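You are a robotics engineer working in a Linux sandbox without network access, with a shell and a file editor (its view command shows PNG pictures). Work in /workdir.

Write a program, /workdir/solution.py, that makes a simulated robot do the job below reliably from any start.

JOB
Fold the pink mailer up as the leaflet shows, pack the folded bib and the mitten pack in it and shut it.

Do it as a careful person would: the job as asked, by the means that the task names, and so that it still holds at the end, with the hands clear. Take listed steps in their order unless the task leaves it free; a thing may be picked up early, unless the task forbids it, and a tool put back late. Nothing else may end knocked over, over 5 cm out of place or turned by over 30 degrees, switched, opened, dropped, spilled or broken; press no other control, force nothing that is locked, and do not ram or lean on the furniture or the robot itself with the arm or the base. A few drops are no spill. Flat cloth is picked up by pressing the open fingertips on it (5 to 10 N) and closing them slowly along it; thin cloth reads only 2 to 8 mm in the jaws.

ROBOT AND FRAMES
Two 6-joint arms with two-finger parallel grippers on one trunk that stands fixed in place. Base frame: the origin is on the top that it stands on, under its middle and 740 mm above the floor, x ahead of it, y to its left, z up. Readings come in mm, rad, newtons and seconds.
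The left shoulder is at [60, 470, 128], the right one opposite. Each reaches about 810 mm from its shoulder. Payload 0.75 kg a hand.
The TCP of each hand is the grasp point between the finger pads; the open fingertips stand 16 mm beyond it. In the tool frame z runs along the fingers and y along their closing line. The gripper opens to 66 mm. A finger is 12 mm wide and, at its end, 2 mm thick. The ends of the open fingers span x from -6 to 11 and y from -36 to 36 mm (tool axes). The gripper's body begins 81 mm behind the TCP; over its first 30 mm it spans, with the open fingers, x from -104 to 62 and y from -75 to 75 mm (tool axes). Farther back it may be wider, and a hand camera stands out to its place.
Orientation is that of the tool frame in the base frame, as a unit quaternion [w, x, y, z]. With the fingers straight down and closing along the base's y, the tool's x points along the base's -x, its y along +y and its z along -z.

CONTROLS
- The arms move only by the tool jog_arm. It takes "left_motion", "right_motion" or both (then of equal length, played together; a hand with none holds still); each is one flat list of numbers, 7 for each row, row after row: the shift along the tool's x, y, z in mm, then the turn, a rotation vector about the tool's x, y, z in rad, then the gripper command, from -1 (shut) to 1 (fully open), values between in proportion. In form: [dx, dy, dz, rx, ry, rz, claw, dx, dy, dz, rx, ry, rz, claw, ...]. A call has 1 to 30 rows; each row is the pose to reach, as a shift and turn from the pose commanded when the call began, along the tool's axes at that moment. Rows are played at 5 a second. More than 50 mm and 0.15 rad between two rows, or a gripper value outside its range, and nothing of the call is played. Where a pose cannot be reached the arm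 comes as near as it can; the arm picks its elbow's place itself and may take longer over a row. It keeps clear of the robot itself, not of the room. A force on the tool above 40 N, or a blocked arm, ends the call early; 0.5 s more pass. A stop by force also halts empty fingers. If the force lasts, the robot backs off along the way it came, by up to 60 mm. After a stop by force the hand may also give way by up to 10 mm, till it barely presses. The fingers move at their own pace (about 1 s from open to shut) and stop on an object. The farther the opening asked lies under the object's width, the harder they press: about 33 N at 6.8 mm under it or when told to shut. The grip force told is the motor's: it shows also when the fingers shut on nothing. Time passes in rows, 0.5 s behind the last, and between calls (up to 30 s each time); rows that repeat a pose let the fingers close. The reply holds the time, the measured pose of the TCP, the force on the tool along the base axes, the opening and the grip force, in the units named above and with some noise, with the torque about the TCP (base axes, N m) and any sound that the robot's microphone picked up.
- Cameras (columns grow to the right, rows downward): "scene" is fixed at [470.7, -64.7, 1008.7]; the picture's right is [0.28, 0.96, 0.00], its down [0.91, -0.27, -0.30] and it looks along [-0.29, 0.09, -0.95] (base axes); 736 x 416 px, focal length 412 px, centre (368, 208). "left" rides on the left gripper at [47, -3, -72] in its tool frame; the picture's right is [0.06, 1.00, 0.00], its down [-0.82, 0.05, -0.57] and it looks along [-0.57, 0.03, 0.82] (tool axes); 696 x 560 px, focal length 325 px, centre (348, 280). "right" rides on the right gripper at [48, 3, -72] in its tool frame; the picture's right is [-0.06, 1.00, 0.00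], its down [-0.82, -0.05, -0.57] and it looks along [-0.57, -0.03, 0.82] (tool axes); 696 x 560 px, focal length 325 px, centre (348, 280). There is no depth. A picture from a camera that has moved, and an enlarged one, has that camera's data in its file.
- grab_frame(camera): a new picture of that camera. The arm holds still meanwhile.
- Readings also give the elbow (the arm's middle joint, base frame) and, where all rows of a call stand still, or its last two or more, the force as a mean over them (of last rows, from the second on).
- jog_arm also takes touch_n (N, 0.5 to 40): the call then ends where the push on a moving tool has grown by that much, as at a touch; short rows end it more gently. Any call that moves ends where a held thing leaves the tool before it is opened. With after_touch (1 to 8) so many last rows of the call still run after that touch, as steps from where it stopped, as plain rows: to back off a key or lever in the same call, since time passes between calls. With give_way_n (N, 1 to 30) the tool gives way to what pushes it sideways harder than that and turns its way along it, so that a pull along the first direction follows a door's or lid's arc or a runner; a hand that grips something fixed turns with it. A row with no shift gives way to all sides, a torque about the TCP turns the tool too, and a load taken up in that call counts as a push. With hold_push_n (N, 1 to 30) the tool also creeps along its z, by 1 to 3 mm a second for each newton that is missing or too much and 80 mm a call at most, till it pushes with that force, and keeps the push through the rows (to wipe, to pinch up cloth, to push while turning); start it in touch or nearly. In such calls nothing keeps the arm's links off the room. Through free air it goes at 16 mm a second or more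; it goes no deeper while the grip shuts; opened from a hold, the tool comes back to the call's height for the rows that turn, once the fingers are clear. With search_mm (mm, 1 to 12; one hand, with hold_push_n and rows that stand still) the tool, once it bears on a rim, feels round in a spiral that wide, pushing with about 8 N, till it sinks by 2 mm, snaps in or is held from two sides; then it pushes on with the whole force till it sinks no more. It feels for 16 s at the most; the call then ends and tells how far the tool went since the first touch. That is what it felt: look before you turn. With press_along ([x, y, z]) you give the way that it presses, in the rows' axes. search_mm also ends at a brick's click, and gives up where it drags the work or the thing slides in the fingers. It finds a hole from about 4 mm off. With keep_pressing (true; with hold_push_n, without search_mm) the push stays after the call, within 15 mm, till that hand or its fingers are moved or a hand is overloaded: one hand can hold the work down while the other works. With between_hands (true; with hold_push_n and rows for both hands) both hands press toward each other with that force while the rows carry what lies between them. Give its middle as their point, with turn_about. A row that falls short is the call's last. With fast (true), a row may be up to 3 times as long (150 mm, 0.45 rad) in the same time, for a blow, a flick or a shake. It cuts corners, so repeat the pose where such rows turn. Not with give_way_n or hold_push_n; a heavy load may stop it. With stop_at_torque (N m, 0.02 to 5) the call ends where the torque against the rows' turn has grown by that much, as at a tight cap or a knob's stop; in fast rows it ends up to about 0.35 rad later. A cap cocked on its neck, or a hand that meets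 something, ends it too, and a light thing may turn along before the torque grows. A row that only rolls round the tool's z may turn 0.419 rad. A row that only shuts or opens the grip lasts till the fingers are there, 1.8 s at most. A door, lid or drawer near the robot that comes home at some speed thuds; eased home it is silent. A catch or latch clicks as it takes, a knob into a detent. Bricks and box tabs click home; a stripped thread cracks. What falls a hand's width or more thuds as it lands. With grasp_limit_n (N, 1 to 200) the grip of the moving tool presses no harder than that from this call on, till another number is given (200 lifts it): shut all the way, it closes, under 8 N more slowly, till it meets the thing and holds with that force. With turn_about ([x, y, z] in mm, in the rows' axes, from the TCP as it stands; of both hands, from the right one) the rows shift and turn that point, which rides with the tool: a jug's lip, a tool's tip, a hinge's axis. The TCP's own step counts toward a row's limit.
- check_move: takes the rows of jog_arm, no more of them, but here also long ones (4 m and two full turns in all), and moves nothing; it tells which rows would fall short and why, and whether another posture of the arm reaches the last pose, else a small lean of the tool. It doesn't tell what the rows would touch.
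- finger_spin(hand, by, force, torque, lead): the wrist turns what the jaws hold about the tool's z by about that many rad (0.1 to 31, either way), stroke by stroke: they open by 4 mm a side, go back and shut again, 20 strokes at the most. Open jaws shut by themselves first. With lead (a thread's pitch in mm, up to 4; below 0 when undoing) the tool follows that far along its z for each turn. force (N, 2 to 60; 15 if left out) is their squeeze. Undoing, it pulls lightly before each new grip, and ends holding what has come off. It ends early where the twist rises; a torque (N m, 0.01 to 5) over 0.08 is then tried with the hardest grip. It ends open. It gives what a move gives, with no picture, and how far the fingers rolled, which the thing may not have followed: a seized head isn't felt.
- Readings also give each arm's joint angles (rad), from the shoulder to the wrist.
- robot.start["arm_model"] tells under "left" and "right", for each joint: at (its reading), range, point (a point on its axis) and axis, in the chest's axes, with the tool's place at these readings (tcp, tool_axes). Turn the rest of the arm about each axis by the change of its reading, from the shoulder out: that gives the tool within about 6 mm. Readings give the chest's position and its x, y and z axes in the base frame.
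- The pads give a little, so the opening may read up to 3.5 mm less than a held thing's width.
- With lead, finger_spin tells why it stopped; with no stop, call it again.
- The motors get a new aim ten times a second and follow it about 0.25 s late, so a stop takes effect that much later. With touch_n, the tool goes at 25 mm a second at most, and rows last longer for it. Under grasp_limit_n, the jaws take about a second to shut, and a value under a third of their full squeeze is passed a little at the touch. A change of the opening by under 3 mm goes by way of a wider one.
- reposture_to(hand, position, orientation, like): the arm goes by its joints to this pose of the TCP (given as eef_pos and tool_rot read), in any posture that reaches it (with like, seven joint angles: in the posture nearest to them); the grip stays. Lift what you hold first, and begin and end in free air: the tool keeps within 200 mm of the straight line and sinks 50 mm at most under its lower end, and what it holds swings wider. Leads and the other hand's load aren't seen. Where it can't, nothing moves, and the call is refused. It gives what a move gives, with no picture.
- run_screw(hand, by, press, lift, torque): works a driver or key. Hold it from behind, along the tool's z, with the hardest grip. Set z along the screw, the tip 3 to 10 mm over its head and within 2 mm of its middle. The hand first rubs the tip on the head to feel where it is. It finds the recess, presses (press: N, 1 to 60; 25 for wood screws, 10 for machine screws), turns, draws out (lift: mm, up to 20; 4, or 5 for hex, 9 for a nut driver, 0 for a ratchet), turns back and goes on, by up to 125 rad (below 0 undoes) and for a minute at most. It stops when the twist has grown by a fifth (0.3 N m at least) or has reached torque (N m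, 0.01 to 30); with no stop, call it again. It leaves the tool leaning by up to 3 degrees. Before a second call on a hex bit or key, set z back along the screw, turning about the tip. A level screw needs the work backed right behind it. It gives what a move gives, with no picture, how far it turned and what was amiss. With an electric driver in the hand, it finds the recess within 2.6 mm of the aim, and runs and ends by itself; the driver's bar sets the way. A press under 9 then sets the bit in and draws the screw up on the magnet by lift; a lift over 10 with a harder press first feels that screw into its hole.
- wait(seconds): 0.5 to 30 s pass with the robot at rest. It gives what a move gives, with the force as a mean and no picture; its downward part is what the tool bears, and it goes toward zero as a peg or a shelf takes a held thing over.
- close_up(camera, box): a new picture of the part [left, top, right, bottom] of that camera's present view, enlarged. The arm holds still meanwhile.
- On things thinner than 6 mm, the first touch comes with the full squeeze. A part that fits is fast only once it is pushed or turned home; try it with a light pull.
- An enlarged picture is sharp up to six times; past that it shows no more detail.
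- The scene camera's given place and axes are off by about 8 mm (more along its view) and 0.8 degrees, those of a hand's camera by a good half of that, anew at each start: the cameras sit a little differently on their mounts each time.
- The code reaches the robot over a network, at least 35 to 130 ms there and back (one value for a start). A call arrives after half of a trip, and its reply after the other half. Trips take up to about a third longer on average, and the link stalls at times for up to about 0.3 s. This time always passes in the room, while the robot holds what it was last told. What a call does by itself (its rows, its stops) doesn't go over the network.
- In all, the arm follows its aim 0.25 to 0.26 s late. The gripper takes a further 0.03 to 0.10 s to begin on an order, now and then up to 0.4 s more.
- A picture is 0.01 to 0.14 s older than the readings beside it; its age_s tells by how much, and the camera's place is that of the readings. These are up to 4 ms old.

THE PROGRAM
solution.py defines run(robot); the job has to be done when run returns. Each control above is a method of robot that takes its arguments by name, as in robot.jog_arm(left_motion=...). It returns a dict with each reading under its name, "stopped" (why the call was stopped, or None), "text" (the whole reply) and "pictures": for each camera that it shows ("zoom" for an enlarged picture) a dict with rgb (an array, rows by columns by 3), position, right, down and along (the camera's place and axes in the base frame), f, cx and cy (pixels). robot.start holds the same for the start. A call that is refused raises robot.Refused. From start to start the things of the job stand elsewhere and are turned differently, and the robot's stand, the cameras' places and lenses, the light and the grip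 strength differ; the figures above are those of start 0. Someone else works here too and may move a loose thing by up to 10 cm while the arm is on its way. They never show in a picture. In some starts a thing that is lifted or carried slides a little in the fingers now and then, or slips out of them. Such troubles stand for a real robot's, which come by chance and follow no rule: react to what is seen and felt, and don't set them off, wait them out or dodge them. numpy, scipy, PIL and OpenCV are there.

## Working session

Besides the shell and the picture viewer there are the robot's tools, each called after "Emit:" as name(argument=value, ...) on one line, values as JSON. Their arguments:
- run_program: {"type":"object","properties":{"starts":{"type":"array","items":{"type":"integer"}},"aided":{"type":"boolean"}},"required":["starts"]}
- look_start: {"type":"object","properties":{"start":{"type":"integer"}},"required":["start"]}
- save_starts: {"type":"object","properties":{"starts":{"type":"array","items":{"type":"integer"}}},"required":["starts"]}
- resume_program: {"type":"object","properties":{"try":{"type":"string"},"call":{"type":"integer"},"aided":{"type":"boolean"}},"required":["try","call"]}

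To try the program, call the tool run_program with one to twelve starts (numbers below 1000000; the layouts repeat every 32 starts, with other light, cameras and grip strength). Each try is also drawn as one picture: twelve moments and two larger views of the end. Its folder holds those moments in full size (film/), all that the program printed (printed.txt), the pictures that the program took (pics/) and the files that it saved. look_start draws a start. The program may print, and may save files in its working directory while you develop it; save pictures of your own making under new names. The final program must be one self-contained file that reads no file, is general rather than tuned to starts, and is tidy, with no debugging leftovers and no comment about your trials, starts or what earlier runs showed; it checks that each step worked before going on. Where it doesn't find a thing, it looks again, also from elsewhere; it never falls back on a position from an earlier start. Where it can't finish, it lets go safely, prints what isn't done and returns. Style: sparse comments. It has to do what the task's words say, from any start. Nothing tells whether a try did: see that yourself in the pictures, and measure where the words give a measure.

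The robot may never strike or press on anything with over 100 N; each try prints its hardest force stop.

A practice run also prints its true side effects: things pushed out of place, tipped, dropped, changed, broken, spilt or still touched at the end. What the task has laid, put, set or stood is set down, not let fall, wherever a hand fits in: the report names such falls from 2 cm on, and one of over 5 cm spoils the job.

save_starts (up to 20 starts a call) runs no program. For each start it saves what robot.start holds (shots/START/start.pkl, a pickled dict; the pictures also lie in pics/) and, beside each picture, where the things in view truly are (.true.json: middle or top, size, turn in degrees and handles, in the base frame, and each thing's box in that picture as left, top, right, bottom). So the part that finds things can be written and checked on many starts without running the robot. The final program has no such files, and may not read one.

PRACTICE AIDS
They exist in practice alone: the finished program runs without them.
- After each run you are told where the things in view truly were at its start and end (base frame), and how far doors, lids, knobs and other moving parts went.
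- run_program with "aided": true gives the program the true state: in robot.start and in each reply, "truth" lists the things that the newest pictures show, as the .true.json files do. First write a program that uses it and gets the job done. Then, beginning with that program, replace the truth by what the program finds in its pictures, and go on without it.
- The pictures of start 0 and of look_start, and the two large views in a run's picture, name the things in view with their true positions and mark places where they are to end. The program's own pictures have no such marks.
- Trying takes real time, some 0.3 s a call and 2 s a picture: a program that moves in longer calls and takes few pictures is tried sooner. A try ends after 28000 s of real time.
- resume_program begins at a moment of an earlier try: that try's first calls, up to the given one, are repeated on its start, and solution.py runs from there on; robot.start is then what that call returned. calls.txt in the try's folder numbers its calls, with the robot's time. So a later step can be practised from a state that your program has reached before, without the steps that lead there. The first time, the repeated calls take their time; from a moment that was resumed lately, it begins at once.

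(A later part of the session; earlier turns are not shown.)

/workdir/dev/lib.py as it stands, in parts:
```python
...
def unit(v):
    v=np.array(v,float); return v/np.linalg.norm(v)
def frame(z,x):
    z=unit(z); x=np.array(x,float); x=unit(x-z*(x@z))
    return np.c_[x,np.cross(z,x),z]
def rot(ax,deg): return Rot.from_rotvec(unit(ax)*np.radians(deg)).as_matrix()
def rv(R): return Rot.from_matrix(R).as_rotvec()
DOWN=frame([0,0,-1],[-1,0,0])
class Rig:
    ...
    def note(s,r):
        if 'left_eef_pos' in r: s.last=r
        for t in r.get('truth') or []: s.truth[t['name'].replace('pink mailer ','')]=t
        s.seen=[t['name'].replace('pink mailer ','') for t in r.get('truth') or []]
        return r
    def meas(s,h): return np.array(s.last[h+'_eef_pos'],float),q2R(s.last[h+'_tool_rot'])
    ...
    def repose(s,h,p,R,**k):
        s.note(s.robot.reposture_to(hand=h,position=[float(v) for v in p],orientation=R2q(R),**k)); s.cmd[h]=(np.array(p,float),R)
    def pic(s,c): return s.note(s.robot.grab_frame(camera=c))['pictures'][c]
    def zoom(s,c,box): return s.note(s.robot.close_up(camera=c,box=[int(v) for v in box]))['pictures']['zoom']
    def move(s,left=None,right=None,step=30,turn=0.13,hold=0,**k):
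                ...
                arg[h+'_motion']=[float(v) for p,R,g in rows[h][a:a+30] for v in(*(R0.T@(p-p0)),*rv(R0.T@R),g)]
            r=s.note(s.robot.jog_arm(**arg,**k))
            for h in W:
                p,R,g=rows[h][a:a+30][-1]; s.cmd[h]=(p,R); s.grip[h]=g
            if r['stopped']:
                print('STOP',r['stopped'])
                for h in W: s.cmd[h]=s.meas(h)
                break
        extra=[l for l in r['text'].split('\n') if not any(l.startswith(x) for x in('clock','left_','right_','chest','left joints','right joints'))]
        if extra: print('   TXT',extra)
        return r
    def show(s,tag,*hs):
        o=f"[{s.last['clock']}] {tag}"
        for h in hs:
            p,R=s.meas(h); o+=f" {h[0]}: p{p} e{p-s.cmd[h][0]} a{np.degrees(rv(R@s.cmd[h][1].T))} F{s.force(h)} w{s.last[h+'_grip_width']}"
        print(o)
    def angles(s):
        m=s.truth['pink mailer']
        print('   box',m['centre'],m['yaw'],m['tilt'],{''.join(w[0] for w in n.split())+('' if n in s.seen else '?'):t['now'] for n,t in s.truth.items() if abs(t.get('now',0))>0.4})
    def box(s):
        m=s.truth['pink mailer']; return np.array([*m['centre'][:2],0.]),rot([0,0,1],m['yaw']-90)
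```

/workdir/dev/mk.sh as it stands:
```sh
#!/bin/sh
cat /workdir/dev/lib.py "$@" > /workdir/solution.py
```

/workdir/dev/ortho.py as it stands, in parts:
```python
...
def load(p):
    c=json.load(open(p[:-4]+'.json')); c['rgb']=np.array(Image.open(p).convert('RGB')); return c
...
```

Emit:
run_program(starts=[9])

```text
start 9: the program ran to its end; ended at 20 s after 15 calls; force stops 0; side effects: none; picture: runs/005_start9/film.png
truly, at the start (base frame, mm): pink mailer middle [191.0, -3.0, 2.0], turned 114.0 degrees; folded bib middle [156.0, -333.0, 9.0], turned -127.0 degrees; pink mailer inside top [188.0, -5.0, 3.0], turned 114.0 degrees; mitten pack middle [178.0, 308.0, 9.0], turned 115.0 degrees; pink mailer front wall middle [269.0, 31.0, 2.0], turned to 0.0 degrees (shut 90.0, open 0.0); pink mailer right front ear middle [225.0, 130.0, 2.0], turned to -0.0 degrees (shut 90.0, open 0.0); pink mailer left front ear middle [312.0, -69.0, 2.0], turned to -0.0 degrees (shut 90.0, open 0.0); pink mailer left wall top middle [253.0, -145.0, 2.0], turned to 0.0 degrees (shut 90.0, open 0.0); pink mailer left inner wall middle [267.0, -176.0, 2.0], turned to 0.0 degrees (shut 90.0, open 0.0); pink mailer left outer wall middle [239.0, -113.0, 2.0], turned to -0.0 degrees (shut 90.0, open 0.0); pink mailer right outer wall middle [143.0, 107.0, 2.0], turned to -0.0 degrees (shut 90.0, open 0.0); pink mailer left back ear middle [158.0, -136.0, 2.0], turned to 0.0 degrees (shut 90.0, open 0.0); pink mailer right wall top middle [129.0, 139.0, 2.0], turned to 0.0 degrees (shut 90.0, open 0.0); pink mailer right inner wall middle [115.0, 170.0, 2.0], turned to 0.0 degrees (shut 90.0, open 0.0); pink mailer back wall middle [113.0, -37.0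, 2.0], turned to -0.0 degrees (shut 90.0, open 0.0); pink mailer right back ear middle [71.0, 63.0, 2.0], turned to 0.0 degrees (shut 90.0, open 0.0)
truly, at the end (base frame, mm): pink mailer middle [191.0, -3.0, 2.0], turned 114.0 degrees; folded bib middle [156.0, -333.0, 9.0], turned -127.0 degrees; pink mailer inside top [188.0, -5.0, 3.0], turned 114.0 degrees; mitten pack middle [178.0, 308.0, 9.0], turned 115.0 degrees; pink mailer left inner wall middle [267.0, -176.0, 2.0], turned to 0.0 degrees (shut 90.0, open 0.0); pink mailer left wall top middle [253.0, -145.0, 2.0], turned to 0.0 degrees (shut 90.0, open 0.0); pink mailer right inner wall middle [115.0, 170.0, 2.0], turned to 0.0 degrees (shut 90.0, open 0.0); pink mailer right front ear middle [225.0, 130.0, 2.0], turned to -0.0 degrees (shut 90.0, open 0.0); pink mailer left back ear middle [158.0, -136.0, 2.0], turned to 0.0 degrees (shut 90.0, open 0.0); pink mailer left outer wall middle [239.0, -113.0, 2.0], turned to -0.0 degrees (shut 90.0, open 0.0); pink mailer right wall top middle [129.0, 139.0, 2.0], turned to 0.0 degrees (shut 90.0, open 0.0); pink mailer left lid wing middle [76.0, -163.0, 2.0], turned to 0.0 degrees (shut 90.0, open 0.0); pink mailer right outer wall middle [143.0, 107.0, 2.0], turned to -0.0 degrees (shut 90.0, open 0.0); pink mailer left front ear middle [312.0, -69.0, 2.0], turned to -0.0 degrees (shut 90.0, open 0.0)
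truly, parts that move: pink mailer front wall turns from 90 (shut) to 0 (open) degrees: 0 at the start, 0 to 0 on the way, 0 at the end; pink mailer right front ear turns from 90 (shut) to 0 (open) degrees: -0 at the start, -0 to -0 on the way, -0 at the end; pink mailer left front ear turns from 90 (shut) to 0 (open) degrees: -0 at the start, -0 to -0 on the way, -0 at the end; pink mailer left wall top turns from 90 (shut) to 0 (open) degrees: 0 at the start, 0 to 0 on the way, 0 at the end; pink mailer left inner wall turns from 90 (shut) to 0 (open) degrees: 0 at the start, 0 to 0 on the way, 0 at the end; pink mailer left outer wall turns from 90 (shut) to 0 (open) degrees: -0 at the start, -0 to -0 on the way, -0 at the end; pink mailer right outer wall turns from 90 (shut) to 0 (open) degrees: -0 at the start, -0 to -0 on the way, -0 at the end; pink mailer left back ear turns from 90 (shut) to 0 (open) degrees: 0 at the start, 0 to 0 on the way, 0 at the end
[6.6] x l: p[330.3  -4.2 282.8] e[  0.3  -4.2 -17.2] a[ 1.4  0.7 -0.4] F[ 4.3 -4.7 -0.3] w66.0
[-0.477, -0.52, 0.526, -0.475]
[9.5] x l: p[330.4  -3.1 283.2] e[  0.4  -3.1 -16.8] a[ 1.5  1.1 -0.4] F[ 2.8 -3.1 -0.5] w0.0
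[-0.478, -0.522, 0.525, -0.473]
[14.0] x l: p[330.4  -2.8 283.3] e[  0.4  -2.8 -16.7] a[ 1.5  1.8 -0.2] F[ 1.7 -2.5 -0.7] w66.0
[-0.007, -0.003, 0.74, -0.672]
[17.0] x l: p[331.5  -2.6 284.1] e[  1.5  -2.6 -15.9] a[1.4 1.1 0.1] F[ 2.5 -2.6 -0.3] w0.0
[-0.001, -0.001, 0.74, -0.673]
```

```bash
cd /workdir; cat > dev/mont.py <<'E'
import sys,glob
from PIL import Image,ImageDraw
# usage: mont.py cols scale files...
cols=int(sys.argv[1]); sc=float(sys.argv[2]); fs=sys.argv[3:]
ims=[Image.open(f).convert('RGB') for f in fs]
ims=[i.resize((int(i.width*sc),int(i.height*sc)),Image.LANCZOS) for i in ims]
w=max(i.width for i in ims); rows=[ims[i:i+cols] for i in range(0,len(ims),cols)]
W=Image.new('RGB',(w*cols,sum(max(i.height for i in r) for r in rows))); d=ImageDraw.Draw(W); y=0;k=0
for r in rows:
    for j,i in enumerate(r):
        W.paste(i,(j*w,y)); d.text((j*w+3,y+2),fs[k].split('/')[-1][:-4],fill=(255,255,0)); k+=1
    y+=max(i.height for i in r)
W.save('/tmp/a.png')
E
python3 dev/mont.py 2 0.9 runs/005_start9/pics/*zoom.png
```

```text
(no output)
```

View /tmp/a.png

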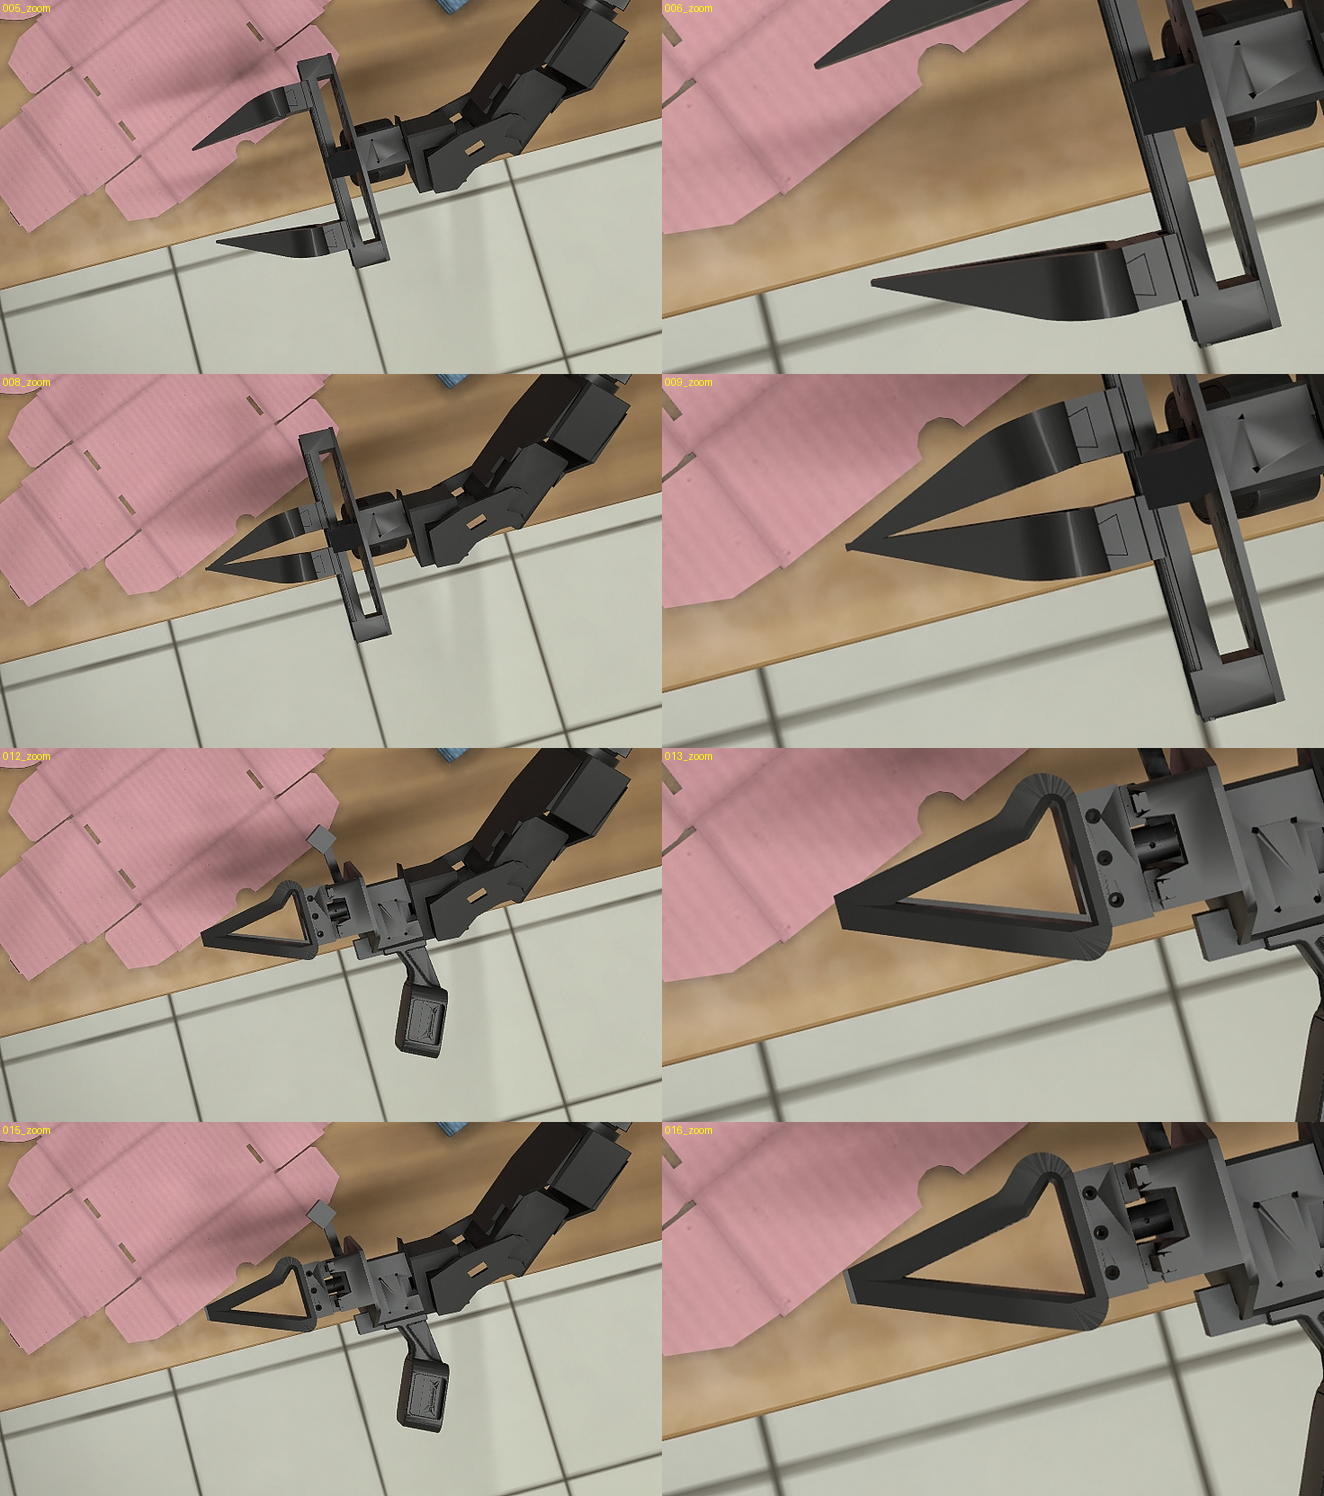

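```bash
cd /workdir; cat >> dev/lib.py <<'E'
    def settle(s,h,p,R,g=None,n=2):
        for i in range(n):
            m,Rm=s.meas(h); c,Rc=s.cmd[h]
            s.move(**{h:[(c+(p-m),R@Rm.T@Rc,g)]},hold=1)
E
cat > dev/e2.py <<'E'
def run(robot):
    g=Rig(robot); c,B=g.box(); W=lambda *p: c+B@np.array(p,float)
    Rr=B@frame([0,0.5,-1],[-1,0,0])
    g.move(right=[(W(0,-20,80),Rr,-1)],left=[(W(0,260,150),DOWN,1)],hold=2); g.show('above','right')
    for z in (40,25,20,15,10,5):
        g.move(right=[(W(0,-20,z),Rr,-1)],hold=2,step=10); g.show(f'z{z}','right')
    th=np.radians(35); Rl=B@frame([0,-np.cos(th),-np.sin(th)],[-1,0,0])
    low=33*np.sign(-Rl[2,1]); tip=Rl@np.array([2,low,16.])
    T=lambda *p:(W(*p)-tip,Rl,1)
    g.move(left=[T(0,240,60)],hold=2); g.show('above','left')
    for z in (20,10,5,0,-5):
        g.move(left=[T(0,240,z)],hold=2,step=10); g.show(f'z{z}','left'); print('   tip',B.T@(g.meas('left')[0]+g.meas('left')[1]@[2,low,16]-c))
    g.pic('left')
    for y in (230,220,210,200,190):
        g.move(left=[T(0,y,-5)],hold=1,step=4); g.show(f'y{y}','left'); g.angles()
    g.pic('left')
    for y,z in ((190,20),(180,40),(165,60),(150,70),(120,70),(100,60)):
        g.move(left=[T(0,y,z)],hold=1,step=8); g.show(f'y{y} z{z}','left'); g.angles()
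    g.pic('scene')
    g.move(left=[T(0,200,100),T(0,260,100)],hold=1,step=15); g.pic('scene'); g.angles()
    for i in range(3):
        g.note(robot.wait(seconds=5)); g.angles()
E
dev/mk.sh dev/e2.py
```

```text
(no output)
```

Emit:
run_program(starts=[4], aided=true)

```text
start 4: the program ran to its end; ended at 57 s after 32 calls; force stops 2, the hardest at 54 N; side effects: gift box is still touched; picture: runs/006_start4/film.png
truly, at the start (base frame, mm): pink mailer middle [192.0, -13.0, 2.0], turned 92.0 degrees; folded bib middle [209.0, -343.0, 9.0], turned 83.0 degrees; pink mailer inside top [188.0, -13.0, 3.0], turned 92.0 degrees; mitten pack middle [263.0, 398.0, 9.0], turned 37.0 degrees; pink mailer left front ear middle [280.0, -119.0, 2.0], turned to -0.0 degrees (shut 90.0, open 0.0); pink mailer front wall middle [277.0, -10.0, 2.0], turned to 0.0 degrees (shut 90.0, open 0.0); pink mailer left outer wall middle [197.0, -133.0, 2.0], turned to -0.0 degrees (shut 90.0, open 0.0); pink mailer left wall top middle [198.0, -168.0, 2.0], turned to 0.0 degrees (shut 90.0, open 0.0); pink mailer left inner wall middle [199.0, -202.0, 2.0], turned to 0.0 degrees (shut 90.0, open 0.0); pink mailer right front ear middle [272.0, 99.0, 2.0], turned to -0.0 degrees (shut 90.0, open 0.0); pink mailer right wall top middle [186.0, 141.0, 2.0], turned to 0.0 degrees (shut 90.0, open 0.0); pink mailer right outer wall middle [188.0, 107.0, 2.0], turned to -0.0 degrees (shut 90.0, open 0.0); pink mailer right inner wall middle [185.0, 176.0, 2.0], turned to 0.0 degrees (shut 90.0, open 0.0); pink mailer left back ear middle [112.0, -125.0, 2.0], turned to 0.0 degrees (shut 90.0, open 0.0); pink mailer back wall middle [107.0, -17.0, 2.0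], turned to -0.0 degrees (shut 90.0, open 0.0); pink mailer right back ear middle [104.0, 92.0, 2.0], turned to 0.0 degrees (shut 90.0, open 0.0)
truly, at the end (base frame, mm): pink mailer middle [191.0, -44.0, 2.0], turned 90.0 degrees; folded bib middle [209.0, -343.0, 9.0], turned 83.0 degrees; pink mailer inside top [187.0, -44.0, 3.0], turned 90.0 degrees; mitten pack middle [263.0, 398.0, 9.0], turned 37.0 degrees; pink mailer front wall middle [276.0, -43.0, 2.0], turned to 0.0 degrees (shut 90.0, open 0.0); pink mailer back wall middle [105.0, -45.0, 2.0], turned to -0.0 degrees (shut 90.0, open 0.0); pink mailer right outer wall middle [190.0, 76.0, 2.0], turned to 0.0 degrees (shut 90.0, open 0.0); pink mailer right front ear middle [274.0, 65.0, 2.0], turned to 0.0 degrees (shut 90.0, open 0.0); pink mailer right back ear middle [106.0, 64.0, 2.0], turned to 0.0 degrees (shut 90.0, open 0.0); pink mailer right wall top middle [190.0, 111.0, 2.0], turned to 0.0 degrees (shut 90.0, open 0.0); pink mailer left outer wall middle [192.0, -164.0, 2.0], turned to 0.0 degrees (shut 90.0, open 0.0); pink mailer left front ear middle [276.0, -152.0, 2.0], turned to 0.0 degrees (shut 90.0, open 0.0); pink mailer left back ear middle [107.0, -153.0, 2.0], turned to 0.0 degrees (shut 90.0, open 0.0); pink mailer right inner wall middle [189.0, 145.0, 2.0], turned to -0.0 degrees (shut 90.0, open 0.0); pink mailer left wall top middle [192.0, -199.0, 2.0], turned to -0.0 degrees (shut 90.0, open 0.0); pink mailer lid middle [21.0, -45.0, 2.0], turned to 0.0 degrees (shut 90.0, open 0.0)
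truly, parts that move: pink mailer left front ear turns from 90 (shut) to 0 (open) degrees: -0 at the start, -0 to -0 on the way, 0 at the end; pink mailer front wall turns from 90 (shut) to 0 (open) degrees: 0 at the start, 0 to 0 on the way, 0 at the end; pink mailer left outer wall turns from 90 (shut) to 0 (open) degrees: -0 at the start, -0 to -0 on the way, 0 at the end; pink mailer left wall top turns from 90 (shut) to 0 (open) degrees: 0 at the start, 0 to 0 on the way, -0 at the end; pink mailer left inner wall turns from 90 (shut) to 0 (open) degrees: 0 at the start, 0 to 0 on the way, -0 at the end; pink mailer right front ear turns from 90 (shut) to 0 (open) degrees: -0 at the start, -0 to -0 on the way, 0 at the end; pink mailer right wall top turns from 90 (shut) to 0 (open) degrees: 0 at the start, 0 to 0 on the way, 0 at the end; pink mailer right outer wall turns from 90 (shut) to 0 (open) degrees: -0 at the start, -0 to -0 on the way, 0 at the end
ose is now the measured one
   TXT ['stops so far: 1, the hardest at 54 N', 'stopped in row 4 (left hand): the force on the tool passed its limit at 54 N (the readings are from after the stop); the commanded pose is now the measured one']
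[22.6] y220 l: p[191.6 211.5  35.9] e[0. 0. 0.] a[0. 0. 0.] F[-1.7  2.   3.6] w65.4
   box [194.0, -8.0, 2.0] 92.0 0 {}
STOP stopped in row 7 (left hand): the force on the tool passed its limit at 40 N (the readings are from after the stop); the commanded pose is now the measured one
   TXT ['stops so far: 2, the hardest at 54 N', 'stopped in row 7 (left hand): the force on the tool passed its limit at 40 N (the readings are from after the stop); the commanded pose is now the measured one']
[24.6] y210 l: p[192.9 195.7  36.1] e[0. 0. 0.] a[0. 0. 0.] F[ 1.4 -1.2 -0.4] w65.6
   box [193.0, -24.0, 2.0] 91.0 0 {}
   TXT ['stops so far: 2, the hardest at 54 N']
[26.4] y200 l: p[193.1 185.4  35.3] e[5.9 4.3 4.1] a[-0.8 -0.3  1.6] F[-2.5 13.3 15.3] w64.7
   box [192.0, -35.0, 2.0] 91.0 0 {}
   TXT ['stops so far: 2, the hardest at 54 N']
[27.8] y190 l: p[192.9 176.1  35.4] e[5.3 5.  4.2] a[-0.4 -0.3  1.4] F[-3.3 14.6 14.7] w65.1
   box [191.0, -44.0, 2.0] 90.0 0 {}
   TXT ['stops so far: 2, the hardest at 54 N']
[29.5] y190 z20 l: p[187.  176.6  51. ] e[-0.6  5.5 -5.2] a[1.  0.5 0.6] F[ 1.1  0.5 -4.3] w66.0
   box [191.0, -44.0, 2.0] 90.0 0 {}
   TXT ['stops so far: 2, the hardest at 54 N']
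[30.9] y180 z40 l: p[187.6 167.1  69.6] e[-0.3  6.  -6.6] a[1.1 0.6 0.6] F[ 0.8  0.8 -4. ] w66.0
   box [191.0, -44.0, 2.0] 90.0 0 {}
   TXT ['stops so far: 2, the hardest at 54 N']
[32.5] y165 z60 l: p[188.3 152.3  88.9] e[-0.1  6.1 -7.3] a[1.2 0.6 0.6] F[ 0.7  0.8 -3.9] w66.0
   box [191.0, -44.0, 2.0] 90.0 0 {}
   TXT ['stops so far: 2, the hardest at 54 N']
[33.9] y150 z70 l: p[189.6 136.7 101.2] e[ 0.6  5.5 -5. ] a[0.8 0.2 0.6] F[-0.2  3.  -1.2] w66.0
   box [191.0, -44.0, 2.0] 90.0 0 {}
   TXT ['stops so far: 2, the hardest at 54 N']
[35.5] y120 z70 l: p[190.4 106.9 103. ] e[ 0.4  5.7 -3.2] a[0.7 0.1 0.6] F[-1.   3.5  0.4] w66.0
   box [191.0, -44.0, 2.0] 90.0 0 {}
   TXT ['stops so far: 2, the hardest at 54 N']
[36.9] y100 z60 l: p[191.7  88.1  92. ] e[ 1.   6.9 -4.2] a[0.8 0.4 0.7] F[-0.6  4.4  1.4] w66.0
   box [191.0, -44.0, 2.0] 90.0 0 {}
   TXT ['stops so far: 2, the hardest at 54 N']
   box [191.0, -44.0, 2.0] 90.0 0 {}
   box [191.0, -44.0, 2.0] 90.0 0 {}
   box [191.0, -44.0, 2.0] 90.0 0 {}
   box [191.0, -44.0, 2.0] 90.0 0 {}
```

```bash
cd /workdir; head -28 runs/006_start4/printed.txt | cut -c1-250; python3 dev/mont.py 2 0.8 runs/006_start4/pics/0[1-9]*.png
```

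```text
[2.5] above r: p[196.6 -32.6  85.6] e[3.9 0.4 5.6] a[ 0.3 -0.8 -0.5] F[0.  0.3 1.8] w0.4
[4.2] z40 r: p[195.1 -30.5  46. ] e[2.4 2.5 6. ] a[ 0.3 -0.5 -0.2] F[-0.2  0.8  2.6] w0.4
[5.6] z25 r: p[194.8 -30.7  31.3] e[2.1 2.3 6.3] a[ 0.3 -0.4 -0.1] F[-0.2  0.6  2.4] w0.4
[6.8] z20 r: p[194.8 -30.5  25.9] e[2.1 2.5 5.9] a[ 0.4 -0.5  0. ] F[0.1 1.  2.5] w0.4
[8.0] z15 r: p[195.2 -29.   23.7] e[2.5 4.  8.7] a[ 0.6 -0.5 -0.2] F[-0.6 -1.4  6.5] w0.4
[9.2] z10 r: p[196.1 -27.3  23.5] e[ 3.4  5.7 13.5] a[ 1.4 -0.8 -0.2] F[-0.6 -3.  11.3] w0.4
[10.4] z5 r: p[196.6 -25.2  23.3] e[ 3.9  7.8 18.3] a[ 1.9 -1.  -0.2] F[-1.6 -5.8 17.3] w0.4
[13.0] above l: p[186.5 218.6  99.8] e[ 0.7 -2.5  3.6] a[-0.7 -0.6 -0.4] F[-0.5 -1.6  2.2] w65.9
[14.8] z20 l: p[187.5 218.1  60.4] e[ 1.7 -3.   4.2] a[-0.7 -0.6 -0.2] F[ 0.2 -1.4  2.5] w65.9
   tip [  2.  236.5  24.1]
[16.0] z10 l: p[188.2 218.5  50. ] e[ 2.4 -2.6  3.8] a[-0.7 -0.8 -0. ] F[ 0.1 -1.1  2.1] w65.9
   tip [  2.8 236.9  13.7]
[17.4] z5 l: p[189.  218.6  44.9] e[ 3.2 -2.5  3.7] a[-0.4 -0.9  0.2] F[ 0.6 -0.3  2.5] w65.9
   tip [  3.7 237.1   8.6]
[18.6] z0 l: p[190.1 217.9  39.6] e[ 4.3 -3.2  3.4] a[-0.6 -0.9  0.2] F[ 0.8 -0.4  2.5] w65.9
   tip [  4.7 236.3   3.3]
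[19.8] z-5 l: p[189.8 218.2  35.9] e[ 4.  -2.9  4.7] a[-0.8 -0.9  0.4] F[0.5 3.3 7.1] w65.4
   tip [  4.4 236.4  -0.4]
[21.3] y230 l: p[191.4 213.   35.7] e[5.2 1.9 4.5] a[-0.9 -0.4  1.4] F[-3.2  5.6  5.4] w65.1
   box [194.0, -8.0, 2.0] 92.0 0 {}
STOP stopped in row 4 (left hand): the force on the tool passed its limit at 54 N (the readings are from after the stop); the commanded pose is now the measured one
   TXT ['stops so far: 1, the hardest at 54 N', 'stopped in row 4 (left hand): the force on the tool passed its limit at 54 N (the readings are from after the stop); the commanded pose is now the measured one']
[22.6] y220 l: p[191.6 211.5  35.9] e[0. 0. 0.] a[0. 0. 0.] F[-1.7  2.   3.6] w65.4
   box [194.0, -8.0, 2.0] 92.0 0 {}
STOP stopped in row 7 (left hand): the force on the tool passed its limit at 40 N (the readings are from after the stop); the commanded pose is now the measured one
   TXT ['stops so far: 2, the hardest at 54 N', 'stopped in row 7 (left hand): the force on the tool passed its limit at 40 N (the readings are from after the stop); the commanded pose is now the measured one']
[24.6] y210 l: p[192.9 195.7  36.1] e[0. 0. 0.] a[0. 0. 0.] F[ 1.4 -1.2 -0.4] w65.6
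   box [193.0, -24.0, 2.0] 91.0 0 {}
```

View /tmp/a.png

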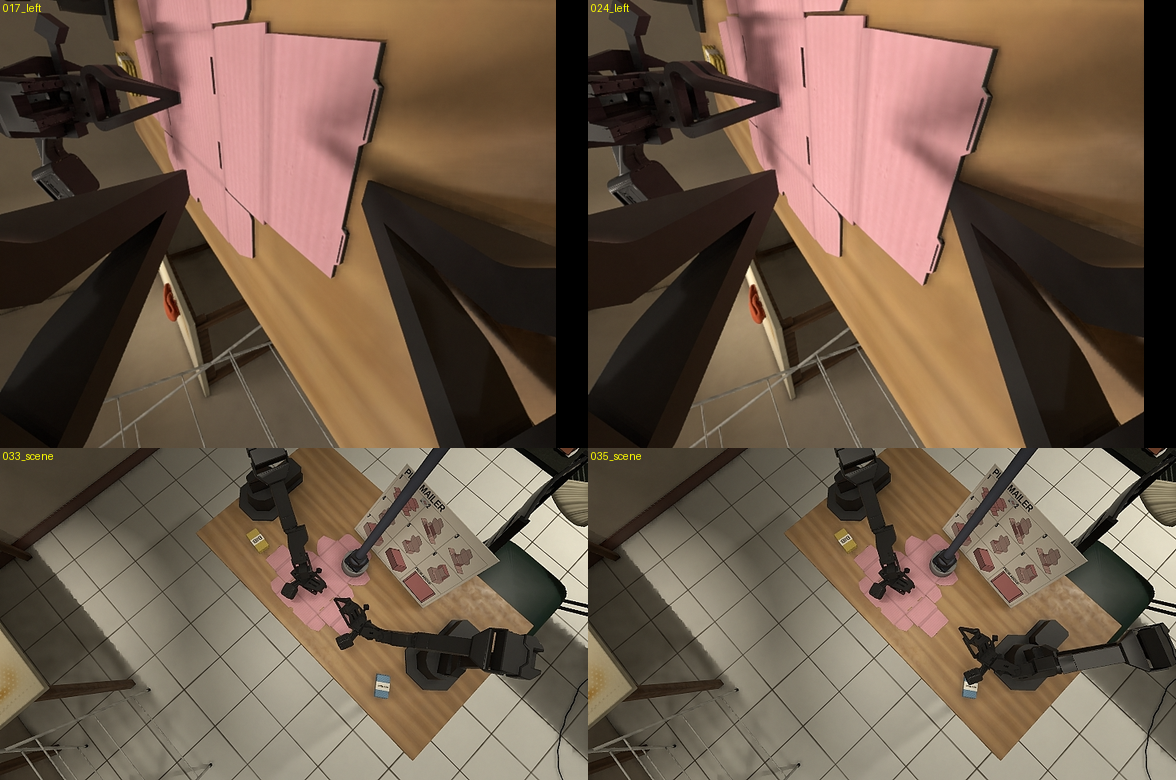

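```bash
cd /workdir; cat >> dev/lib.py <<'E'
class Kin:
    def __init__(s,m,chest):
        k=[0,1,3,4,5,6]
        s.q0=np.array(m['at'])[k]; s.lim=np.array(m['range'])[k]; s.pt=np.array(m['point'])[k]+chest
        s.ax=np.array(m['axis'])[k]; s.ax/=np.linalg.norm(s.ax,axis=1)[:,None]
        s.tcp=np.array(m['tcp'])+chest; u,_,v=np.linalg.svd(np.array(m['tool_axes']).T); s.R0=u@v
    def fk(s,q):
        R=np.eye(3); t=np.zeros(3); P=[]; A=[]
        Rs=Rot.from_rotvec(s.ax*(q-s.q0)[:,None]).as_matrix()
        for i in range(6):
            P.append(R@s.pt[i]+t); A.append(R@s.ax[i])
            t=t+R@(s.pt[i]-Rs[i]@s.pt[i]); R=R@Rs[i]
        p=R@s.tcp+t; P=np.array(P); A=np.array(A)
        return p,R@s.R0,np.r_[np.cross(A,p-P).T,A.T],P
    def ik(s,p,R,q=None):
        q=(s.q0 if q is None else q).copy(); w=np.array([1,1,1,200,200,200.])
        for i in range(60):
            p1,R1,J,_=s.fk(q); e=np.r_[p-p1,rv(R@R1.T)]*w; J=J*w[:,None]
            if np.linalg.norm(e)<0.2: break
            d=np.linalg.solve(J.T@J+np.eye(6)*100,J.T@e); d*=min(1,0.3/abs(d).max())
            q=np.clip(q+d,s.lim[:,0],s.lim[:,1])
        return q,np.linalg.norm(e)
def joints(r,h): return np.array(r[h+'_joint angles'])[[0,1,3,4,5,6]]
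def proj(c,P):
    d=np.array(P)-c['position']; z=d@c['along']
    return np.stack([c['cx']+c['f']*(d@c['right'])/z, c['cy']+c['f']*(d@c['down'])/z],-1)
E
sed -i "s/if not any(l.startswith(x) for x in('clock',/if not any(l.startswith(x) for x in('clock','stop',/" dev/lib.py
cat > dev/e3.py <<'E'
import pickle
def run(robot):
    g=Rig(robot); c,B=g.box(); W=lambda *p: c+B@np.array(p,float); sc=robot.start['pictures']['scene']
    park={'left':[250,420,250],'right':[250,-420,250]}
    for h in park: g.repose(h,park[h],DOWN)
    g.pic('scene'); out={'start':robot.start,'zoom':[],'views':[],'box':g.truth['pink mailer']}
    if abs(c[1]+96)<2:
      for x in (-210,-80,50):
        for y in (-160,0,160):
            u=proj(sc,W(x,y,0)); out['zoom'].append(g.zoom('scene',[u[0]-100,u[1]-56,u[0]+100,u[1]+56]))
    rng=np.random.default_rng(1)
    for h,sg in(('left',1),('right',-1)):
        K=Kin(robot.start['arm_model'][h],np.array(robot.start['chest position'])); n=0
        while n<22:
            az=-sg*np.pi/2+rng.uniform(-1.3,1.3); t=rng.uniform(0,1.0)
            R=frame([np.sin(t)*np.cos(az),np.sin(t)*np.sin(az),-np.cos(t)],[-1,0,0])@rot([0,0,1],rng.uniform(-130,130))
            look=R@unit([-.45,0,.9])
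            if look[2]>-0.62: continue
            cam=W(rng.uniform(-20,40),sg*rng.uniform(-20,70),0)-look*rng.uniform(210,300); p=cam-R@[47,0,-72]
            if p[2]<75 or min(np.hypot(*(p-R[:,2]*k)[:2]) for k in(0,100,200))<165: continue
            q,e=K.ik(p,R,joints(g.last,h))
            if e>1 or abs(q[3])>1.9 or q[2]<0.4: continue
            try: g.repose(h,p,R,like=[float(v) for v in np.insert(q,2,0)])
            except robot.Refused as e: print('ref',str(e)[:80]); continue
            g.note(robot.wait(seconds=0.5))
            r=g.note(robot.grab_frame(camera=h)); n+=1
            out['views'].append((h,p,R,dict(g.last),r['pictures'][h]))
        g.repose(h,park[h],DOWN,like=[float(v) for v in np.insert(K.ik(np.array(park[h]),DOWN)[0],2,0)])
    print(r.keys())
    pickle.dump(out,open('calib.pkl','wb'))
E
dev/mk.sh dev/e3.py
```

```text
(no output)
```

Emit:
run_program(starts=[6,2], aided=true)

```text
start 6: the program ran to its end; ended at 159 s after 146 calls; force stops 0; side effects: none; picture: runs/007_start6/film.png
truly, at the start (base frame, mm): pink mailer middle [193.0, -96.0, 2.0], turned 124.0 degrees; pink mailer inside top [190.0, -98.0, 3.0], turned 124.0 degrees; mitten pack middle [155.0, 290.0, 9.0], turned 89.0 degrees; pink mailer front wall middle [263.0, -48.0, 2.0], turned to 0.0 degrees (shut 90.0, open 0.0); pink mailer right front ear middle [201.0, 42.0, 2.0], turned to -0.0 degrees (shut 90.0, open 0.0); pink mailer left front ear middle [324.0, -138.0, 2.0], turned to -0.0 degrees (shut 90.0, open 0.0); pink mailer right outer wall middle [125.0, 3.0, 2.0], turned to -0.0 degrees (shut 90.0, open 0.0); pink mailer left outer wall middle [261.0, -195.0, 2.0], turned to -0.0 degrees (shut 90.0, open 0.0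); pink mailer right wall top middle [105.0, 32.0, 2.0], turned to 0.0 degrees (shut 90.0, open 0.0); pink mailer back wall middle [122.0, -144.0, 2.0], turned to -0.0 degrees (shut 90.0, open 0.0); pink mailer left wall top middle [281.0, -223.0, 2.0], turned to 0.0 degrees (shut 90.0, open 0.0); pink mailer right inner wall middle [86.0, 60.0, 2.0], turned to 0.0 degrees (shut 90.0, open 0.0); pink mailer right back ear middle [62.0, -54.0, 2.0], turned to 0.0 degrees (shut 90.0, open 0.0); pink mailer left inner wall middle [300.0, -252.0, 2.0], turned to 0.0 degrees (shut 90.0, open 0.0); pink mailer left back ear middle [185.0, -233.0, 2.0], turned to 0.0 degrees (shut 90.0, open 0.0); pink mailer lid middle [53.0, -192.0, 2.0], turned to -0.0 degrees (shut 90.0, open 0.0)
truly, at the end (base frame, mm): pink mailer middle [193.0, -96.0, 2.0], turned 124.0 degrees; folded bib middle [203.0, -415.0, 9.0], turned 168.0 degrees; pink mailer inside top [190.0, -98.0, 3.0], turned 124.0 degrees; mitten pack middle [155.0, 290.0, 9.0], turned 89.0 degrees; pink mailer left inner wall middle [300.0, -252.0, 2.0], turned to 0.0 degrees (shut 90.0, open 0.0); pink mailer left back ear middle [185.0, -233.0, 2.0], turned to 0.0 degrees (shut 90.0, open 0.0); pink mailer left wall top middle [281.0, -223.0, 2.0], turned to 0.0 degrees (shut 90.0, open 0.0); pink mailer left lid wing middle [110.0, -274.0, 2.0], turned to 0.0 degrees (shut 90.0, open 0.0); pink mailer left outer wall middle [261.0, -195.0, 2.0], turned to -0.0 degrees (shut 90.0, open 0.0); pink mailer left front ear middle [324.0, -138.0, 2.0], turned to -0.0 degrees (shut 90.0, open 0.0); pink mailer lid middle [53.0, -192.0, 2.0], turned to -0.0 degrees (shut 90.0, open 0.0); pink mailer back wall middle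 [122.0, -144.0, 2.0], turned to -0.0 degrees (shut 90.0, open 0.0); pink mailer tuck flap middle [-13.0, -237.0, 2.0], turned to -0.0 degrees (shut 90.0, open 0.0); pink mailer front wall middle [263.0, -48.0, 2.0], turned to 0.0 degrees (shut 90.0, open 0.0)
truly, parts that move: pink mailer front wall turns from 90 (shut) to 0 (open) degrees: 0 at the start, 0 to 0 on the way, 0 at the end; pink mailer right front ear turns from 90 (shut) to 0 (open) degrees: -0 at the start, -0 to -0 on the way, -0 at the end; pink mailer left front ear turns from 90 (shut) to 0 (open) degrees: -0 at the start, -0 to -0 on the way, -0 at the end; pink mailer right outer wall turns from 90 (shut) to 0 (open) degrees: -0 at the start, -0 to -0 on the way, -0 at the end; pink mailer left outer wall turns from 90 (shut) to 0 (open) degrees: -0 at the start, -0 to -0 on the way, -0 at the end; pink mailer right wall top turns from 90 (shut) to 0 (open) degrees: 0 at the start, 0 to 0 on the way, 0 at the end; pink mailer back wall turns from 90 (shut) to 0 (open) degrees: -0 at the start, -0 to -0 on the way, -0 at the end; pink mailer left wall top turns from 90 (shut) to 0 (open) degrees: 0 at the start, 0 to 0 on the way, 0 at the end
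dict_keys(['stopped', 'text', 'taken', 'truth', 'pictures'])

start 2: the program ran to its end; ended at 138 s after 137 calls; force stops 0; side effects: none; picture: runs/007_start2/film.png
truly, at the start (base frame, mm): pink mailer middle [265.0, 45.0, 2.0], turned 93.0 degrees; folded bib middle [202.0, -252.0, 9.0], turned 127.0 degrees; pink mailer inside top [261.0, 45.0, 3.0], turned 93.0 degrees; mitten pack middle [50.0, 242.0, 9.0], turned -55.0 degrees; pink mailer left outer wall middle [272.0, -74.0, 2.0], turned to -0.0 degrees (shut 90.0, open 0.0); pink mailer left wall top middle [274.0, -109.0, 2.0], turned to 0.0 degrees (shut 90.0, open 0.0); pink mailer left front ear middle [355.0, -58.0, 2.0], turned to -0.0 degrees (shut 90.0, open 0.0); pink mailer left inner wall middle [276.0, -143.0, 2.0], turned to 0.0 degrees (shut 90.0, open 0.0); pink mailer left back ear middle [187.0, -68.0, 2.0], turned to 0.0 degrees (shut 90.0, open 0.0); pink mailer right wall top middle [257.0, 200.0, 2.0], turned to 0.0 degrees (shut 90.0, open 0.0); pink mailer right outer wall middle [258.0, 165.0, 2.0], turned to -0.0 degrees (shut 90.0, open 0.0); pink mailer front wall middle [350.0, 50.0, 2.0], turned to 0.0 degrees (shut 90.0, open 0.0); pink mailer right inner wall middle [255.0, 234.0, 2.0], turned to 0.0 degrees (shut 90.0, open 0.0); pink mailer right front ear middle [343.0, 159.0, 2.0], turned to -0.0 degrees (shut 90.0, open 0.0); pink mailer back wall middle [180.0, 40.0, 2.0], turned to -0.0 degrees (shut 90.0, open 0.0); pink mailer right back ear middle [175.0, 149.0, 2.0], turned to 0.0 degrees (shut 90.0, open 0.0)
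truly, at the end (base frame, mm): pink mailer middle [265.0, 45.0, 2.0], turned 93.0 degrees; folded bib middle [202.0, -252.0, 9.0], turned 127.0 degrees; pink mailer inside top [261.0, 45.0, 3.0], turned 93.0 degrees; mitten pack middle [50.0, 242.0, 9.0], turned -55.0 degrees; pink mailer right inner wall middle [255.0, 234.0, 2.0], turned to 0.0 degrees (shut 90.0, open 0.0); pink mailer right wall top middle [257.0, 200.0, 2.0], turned to 0.0 degrees (shut 90.0, open 0.0); pink mailer right outer wall middle [258.0, 165.0, 2.0], turned to -0.0 degrees (shut 90.0, open 0.0); pink mailer right front ear middle [343.0, 159.0, 2.0], turned to -0.0 degrees (shut 90.0, open 0.0); pink mailer right back ear middle [175.0, 149.0, 2.0], turned to 0.0 degrees (shut 90.0, open 0.0); pink mailer left inner wall middle [276.0, -143.0, 2.0], turned to 0.0 degrees (shut 90.0, open 0.0); pink mailer left wall top middle [274.0, -109.0, 2.0], turned to 0.0 degrees (shut 90.0, open 0.0); pink mailer right lid wing middle [90.0, 136.0, 2.0], turned to 0.0 degrees (shut 90.0, open 0.0); pink mailer left outer wall middle [272.0, -74.0, 2.0], turned to -0.0 degrees (shut 90.0, open 0.0); pink mailer left back ear middle [187.0, -68.0, 2.0], turned to 0.0 degrees (shut 90.0, open 0.0)
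truly, parts that move: pink mailer left outer wall turns from 90 (shut) to 0 (open) degrees: -0 at the start, -0 to -0 on the way, -0 at the end; pink mailer left wall top turns from 90 (shut) to 0 (open) degrees: 0 at the start, 0 to 0 on the way, 0 at the end; pink mailer left front ear turns from 90 (shut) to 0 (open) degrees: -0 at the start, -0 to -0 on the way, -0 at the end; pink mailer left inner wall turns from 90 (shut) to 0 (open) degrees: 0 at the start, 0 to 0 on the way, 0 at the end; pink mailer left back ear turns from 90 (shut) to 0 (open) degrees: 0 at the start, 0 to 0 on the way, 0 at the end; pink mailer right wall top turns from 90 (shut) to 0 (open) degrees: 0 at the start, 0 to 0 on the way, 0 at the end; pink mailer right outer wall turns from 90 (shut) to 0 (open) degrees: -0 at the start, -0 to -0 on the way, -0 at the end; pink mailer front wall turns from 90 (shut) to 0 (open) degrees: 0 at the start, 0 to 0 on the way, 0 at the end
dict_keys(['stopped', 'text', 'taken', 'truth', 'pictures'])
```

```bash
cd /workdir; ls runs/007_start6 ; cat > dev/o2.py <<'E'
import sys; sys.path.insert(0,'/workdir/dev')
from lib import *
import pickle
from PIL import Image
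D=pickle.load(open('runs/007_start6/calib.pkl','rb'))
cen=np.array([193,-96.]); a=np.radians(124.4-90)
ex=np.array([np.cos(a),np.sin(a)]); ey=np.array([-ex[1],ex[0]])
S=4
X,Y=np.meshgrid(np.arange(-320,160,1/S),np.arange(260,-260,-1/S))
P=np.dstack([cen[0]+X*ex[0]+Y*ey[0],cen[1]+X*ex[1]+Y*ey[1],X*0+3])
out=np.zeros(X.shape+(3,),np.uint8); best=np.full(X.shape,1e9)
for c in D['zoom']:
    uv=proj(c,P); u,v=uv[...,0],uv[...,1]; h,w=c['rgb'].shape[:2]
    d=np.maximum(abs(u-w/2)/w,abs(v-h/2)/h); m=(d<best)&(d<.495); best[m]=d[m]
    im=cv2.remap(c['rgb'],(u-.5).astype('f4'),(v-.5).astype('f4'),cv2.INTER_LINEAR); out[m]=im[m]
Image.fromarray(out).save('/tmp/ortho.png')
Image.fromarray(out).resize((960,1040)).save('/tmp/a.png')
E
python3 dev/o2.py
```

```text
calib.pkl
calls.txt
film
film.png
pics
printed.txt
solution.py
```

View /tmp/a.png

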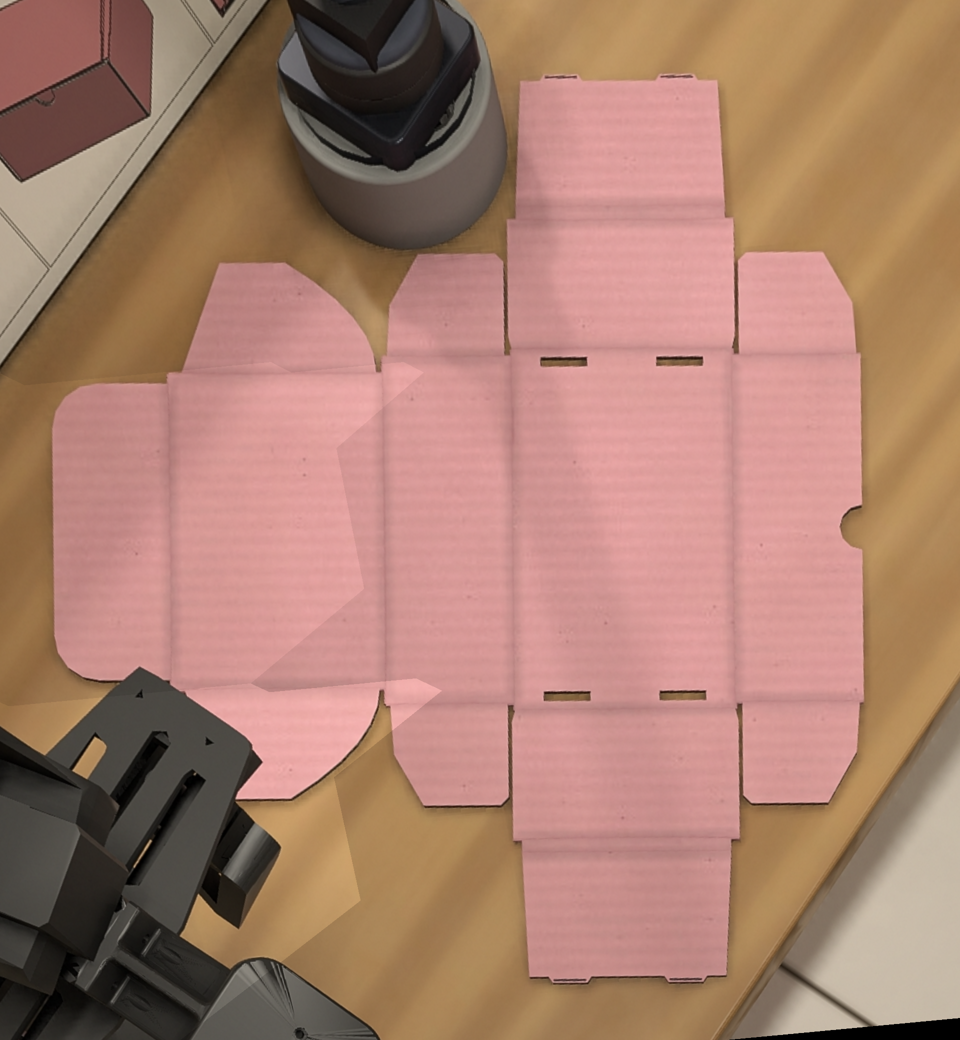

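```bash
cd /workdir; python3 - <<'E'
import numpy as np,cv2
from PIL import Image
np.set_printoptions(precision=1,suppress=True,linewidth=200)
im=np.array(Image.open('/tmp/ortho.png')).astype('f4')
r,g,b=im[...,0],im[...,1],im[...,2]
m=((b/(g+1)>0.85)&(r/(g+1)>1.2)&(r>150)).astype('u1')
m=cv2.morphologyEx(m,cv2.MORPH_OPEN,np.ones((3,3)))
cs,h=cv2.findContours(m,cv2.RETR_CCOMP,cv2.CHAIN_APPROX_NONE)
cs=sorted(cs,key=cv2.contourArea,reverse=True)
def mm(p): p=p.reshape(-1,2).astype(float); return np.c_[p[:,0]/4-320,260-p[:,1]/4]
S=[mm(c) for c in cs[1:8] if 1000<cv2.contourArea(c)<3000]
C=np.array([(s.max(0)+s.min(0))/2 for s in S]); print(C,[s.max(0)-s.min(0) for s in S])
cen=C.mean(0); top=C[C[:,1]>0].mean(0); a=np.arctan2(*(top-cen)); print(cen,np.degrees(a))
R=np.array([[np.cos(a),-np.sin(a)],[np.sin(a),np.cos(a)]])
print((C-cen)@R.T)
P=(mm(cv2.approxPolyDP(cs[0],2.5,True))-cen)@R.T
print(P.round(1).tolist())
E
```

```text
[[-36.5 -87.9]
 [ 21.2 -87.5]
 [-38.2  79.4]
 [ 19.6  79.6]] [array([24. ,  5.2]), array([24. ,  5.5]), array([24. ,  5.2]), array([23.8,  5.2])]
[-8.5 -4.1] -0.578292902992324
[[-28.9 -83.5]
 [ 28.9 -83.7]
 [-28.9  83.8]
 [ 28.9  83.4]]
[[37.3, 226.5], [36.5, 226.5], [36.7, 225.0], [24.7, 224.9], [20.7, 225.6], [26.0, 226.8], [20.8, 226.9], [17.7, 223.7], [-17.5, 223.8], [-21.0, 227.1], [-26.7, 226.9], [-20.8, 226.1], [-21.3, 225.3], [-36.8, 225.2], [-37.5, 226.7], [-40.3, 224.0], [-49.0, 223.8], [-51.8, 170.9], [-51.7, 157.4], [-52.5, 154.9], [-56.0, 155.2], [-56.5, 154.4], [-56.6, 96.2], [-54.9, 90.9], [-56.2, 86.9], [-58.4, 86.9], [-58.9, 87.9], [-58.7, 133.4], [-63.1, 138.0], [-101.1, 137.6], [-115.6, 112.8], [-117.4, 88.0], [-120.2, 86.3], [-120.2, 79.8], [-121.0, 79.3], [-123.0, 79.8], [-123.9, 88.1], [-127.6, 97.4], [-133.5, 106.2], [-142.9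, 116.3], [-153.5, 124.9], [-167.7, 134.3], [-199.7, 134.6], [-201.7, 131.4], [-220.2, 80.1], [-226.5, 79.9], [-227.3, 75.4], [-228.5, 74.4], [-260.3, 75.0], [-270.8, 73.3], [-279.1, 67.4], [-283.2, 61.0], [-284.5, 55.2], [-285.0, -48.5], [-283.1, -59.6], [-278.2, -66.9], [-271.0, -71.4], [-262.8, -73.3], [-251.3, -73.4], [-242.5, -66.5], [-230.8, -73.3], [-227.5, -73.4], [-227.1, -75.9], [-222.1, -79.2], [-220.3, -79.2], [-218.9, -81.7], [-190.8, -101.5], [-186.9, -105.8], [-186.4, -108.8], [-181.5, -115.3], [-194.1, -130.0], [-194.9, -133.4], [-167.9, -133.5], [-154.3, -124.6], [-143.0, -115.5], [-133.6, -105.8], [-126.0, -93.4], [-123.7, -87.2], [-122.8, -79.9], [-120.8, -79.4], [-120.2, -86.2], [-117.2, -88.2], [-115.7, -112.0], [-101.2, -137.4], [-62.7, -137.5], [-58.6, -132.8], [-58.9, -87.8], [-56.4, -87.3], [-55.4, -88.1], [-55.0, -91.1], [-56.8, -96.3], [-56.4, -155.3], [-52.1, -155.9], [-49.3, -223.2], [-39.8, -223.5], [-37.6, -226.5], [-36.8, -224.8], [-21.6, -224.7], [-20.6, -225.5], [-21.1, -226.7], [-20.3, -226.7], [-17.5, -223.5], [9.7, -223.5], [18.2, -223.9], [20.4, -226.9], [22.7, -226.9], [20.4, -225.6], [21.2, -224.9], [29.2, -224.7], [36.9, -225.0], [36.7, -226.8], [37.7, -226.8], [39.7, -223.8], [49.2, -223.4], [52.1, -156.2], [56.7, -155.0], [56.7, -98.5], [55.1, -91.0], [56.1, -87.7], [58.8, -88.3], [58.6, -133.8], [62.6, -137.8], [101.1, -137.9], [115.6, -112.6], [117.1, -88.8], [119.3, -87.4], [119.3, -12.6], [113.6, -10.1], [109.4, -5.5], [108.2, -0.5], [110.0, 5.5], [114.1, 9.4], [119.3, 10.9], [119.3, 85.9], [117.1, 87.7], [115.6, 111.2], [100.9, 137.1], [62.9, 137.2], [58.8, 133.5], [58.9, 87.3], [58.1, 86.5], [56.1, 87.0], [55.1, 89.8], [56.7, 95.5], [56.3, 154.5], [52.3, 155.6], [49.2, 222.6], [48.7, 223.4], [39.7, 223.7]]
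```

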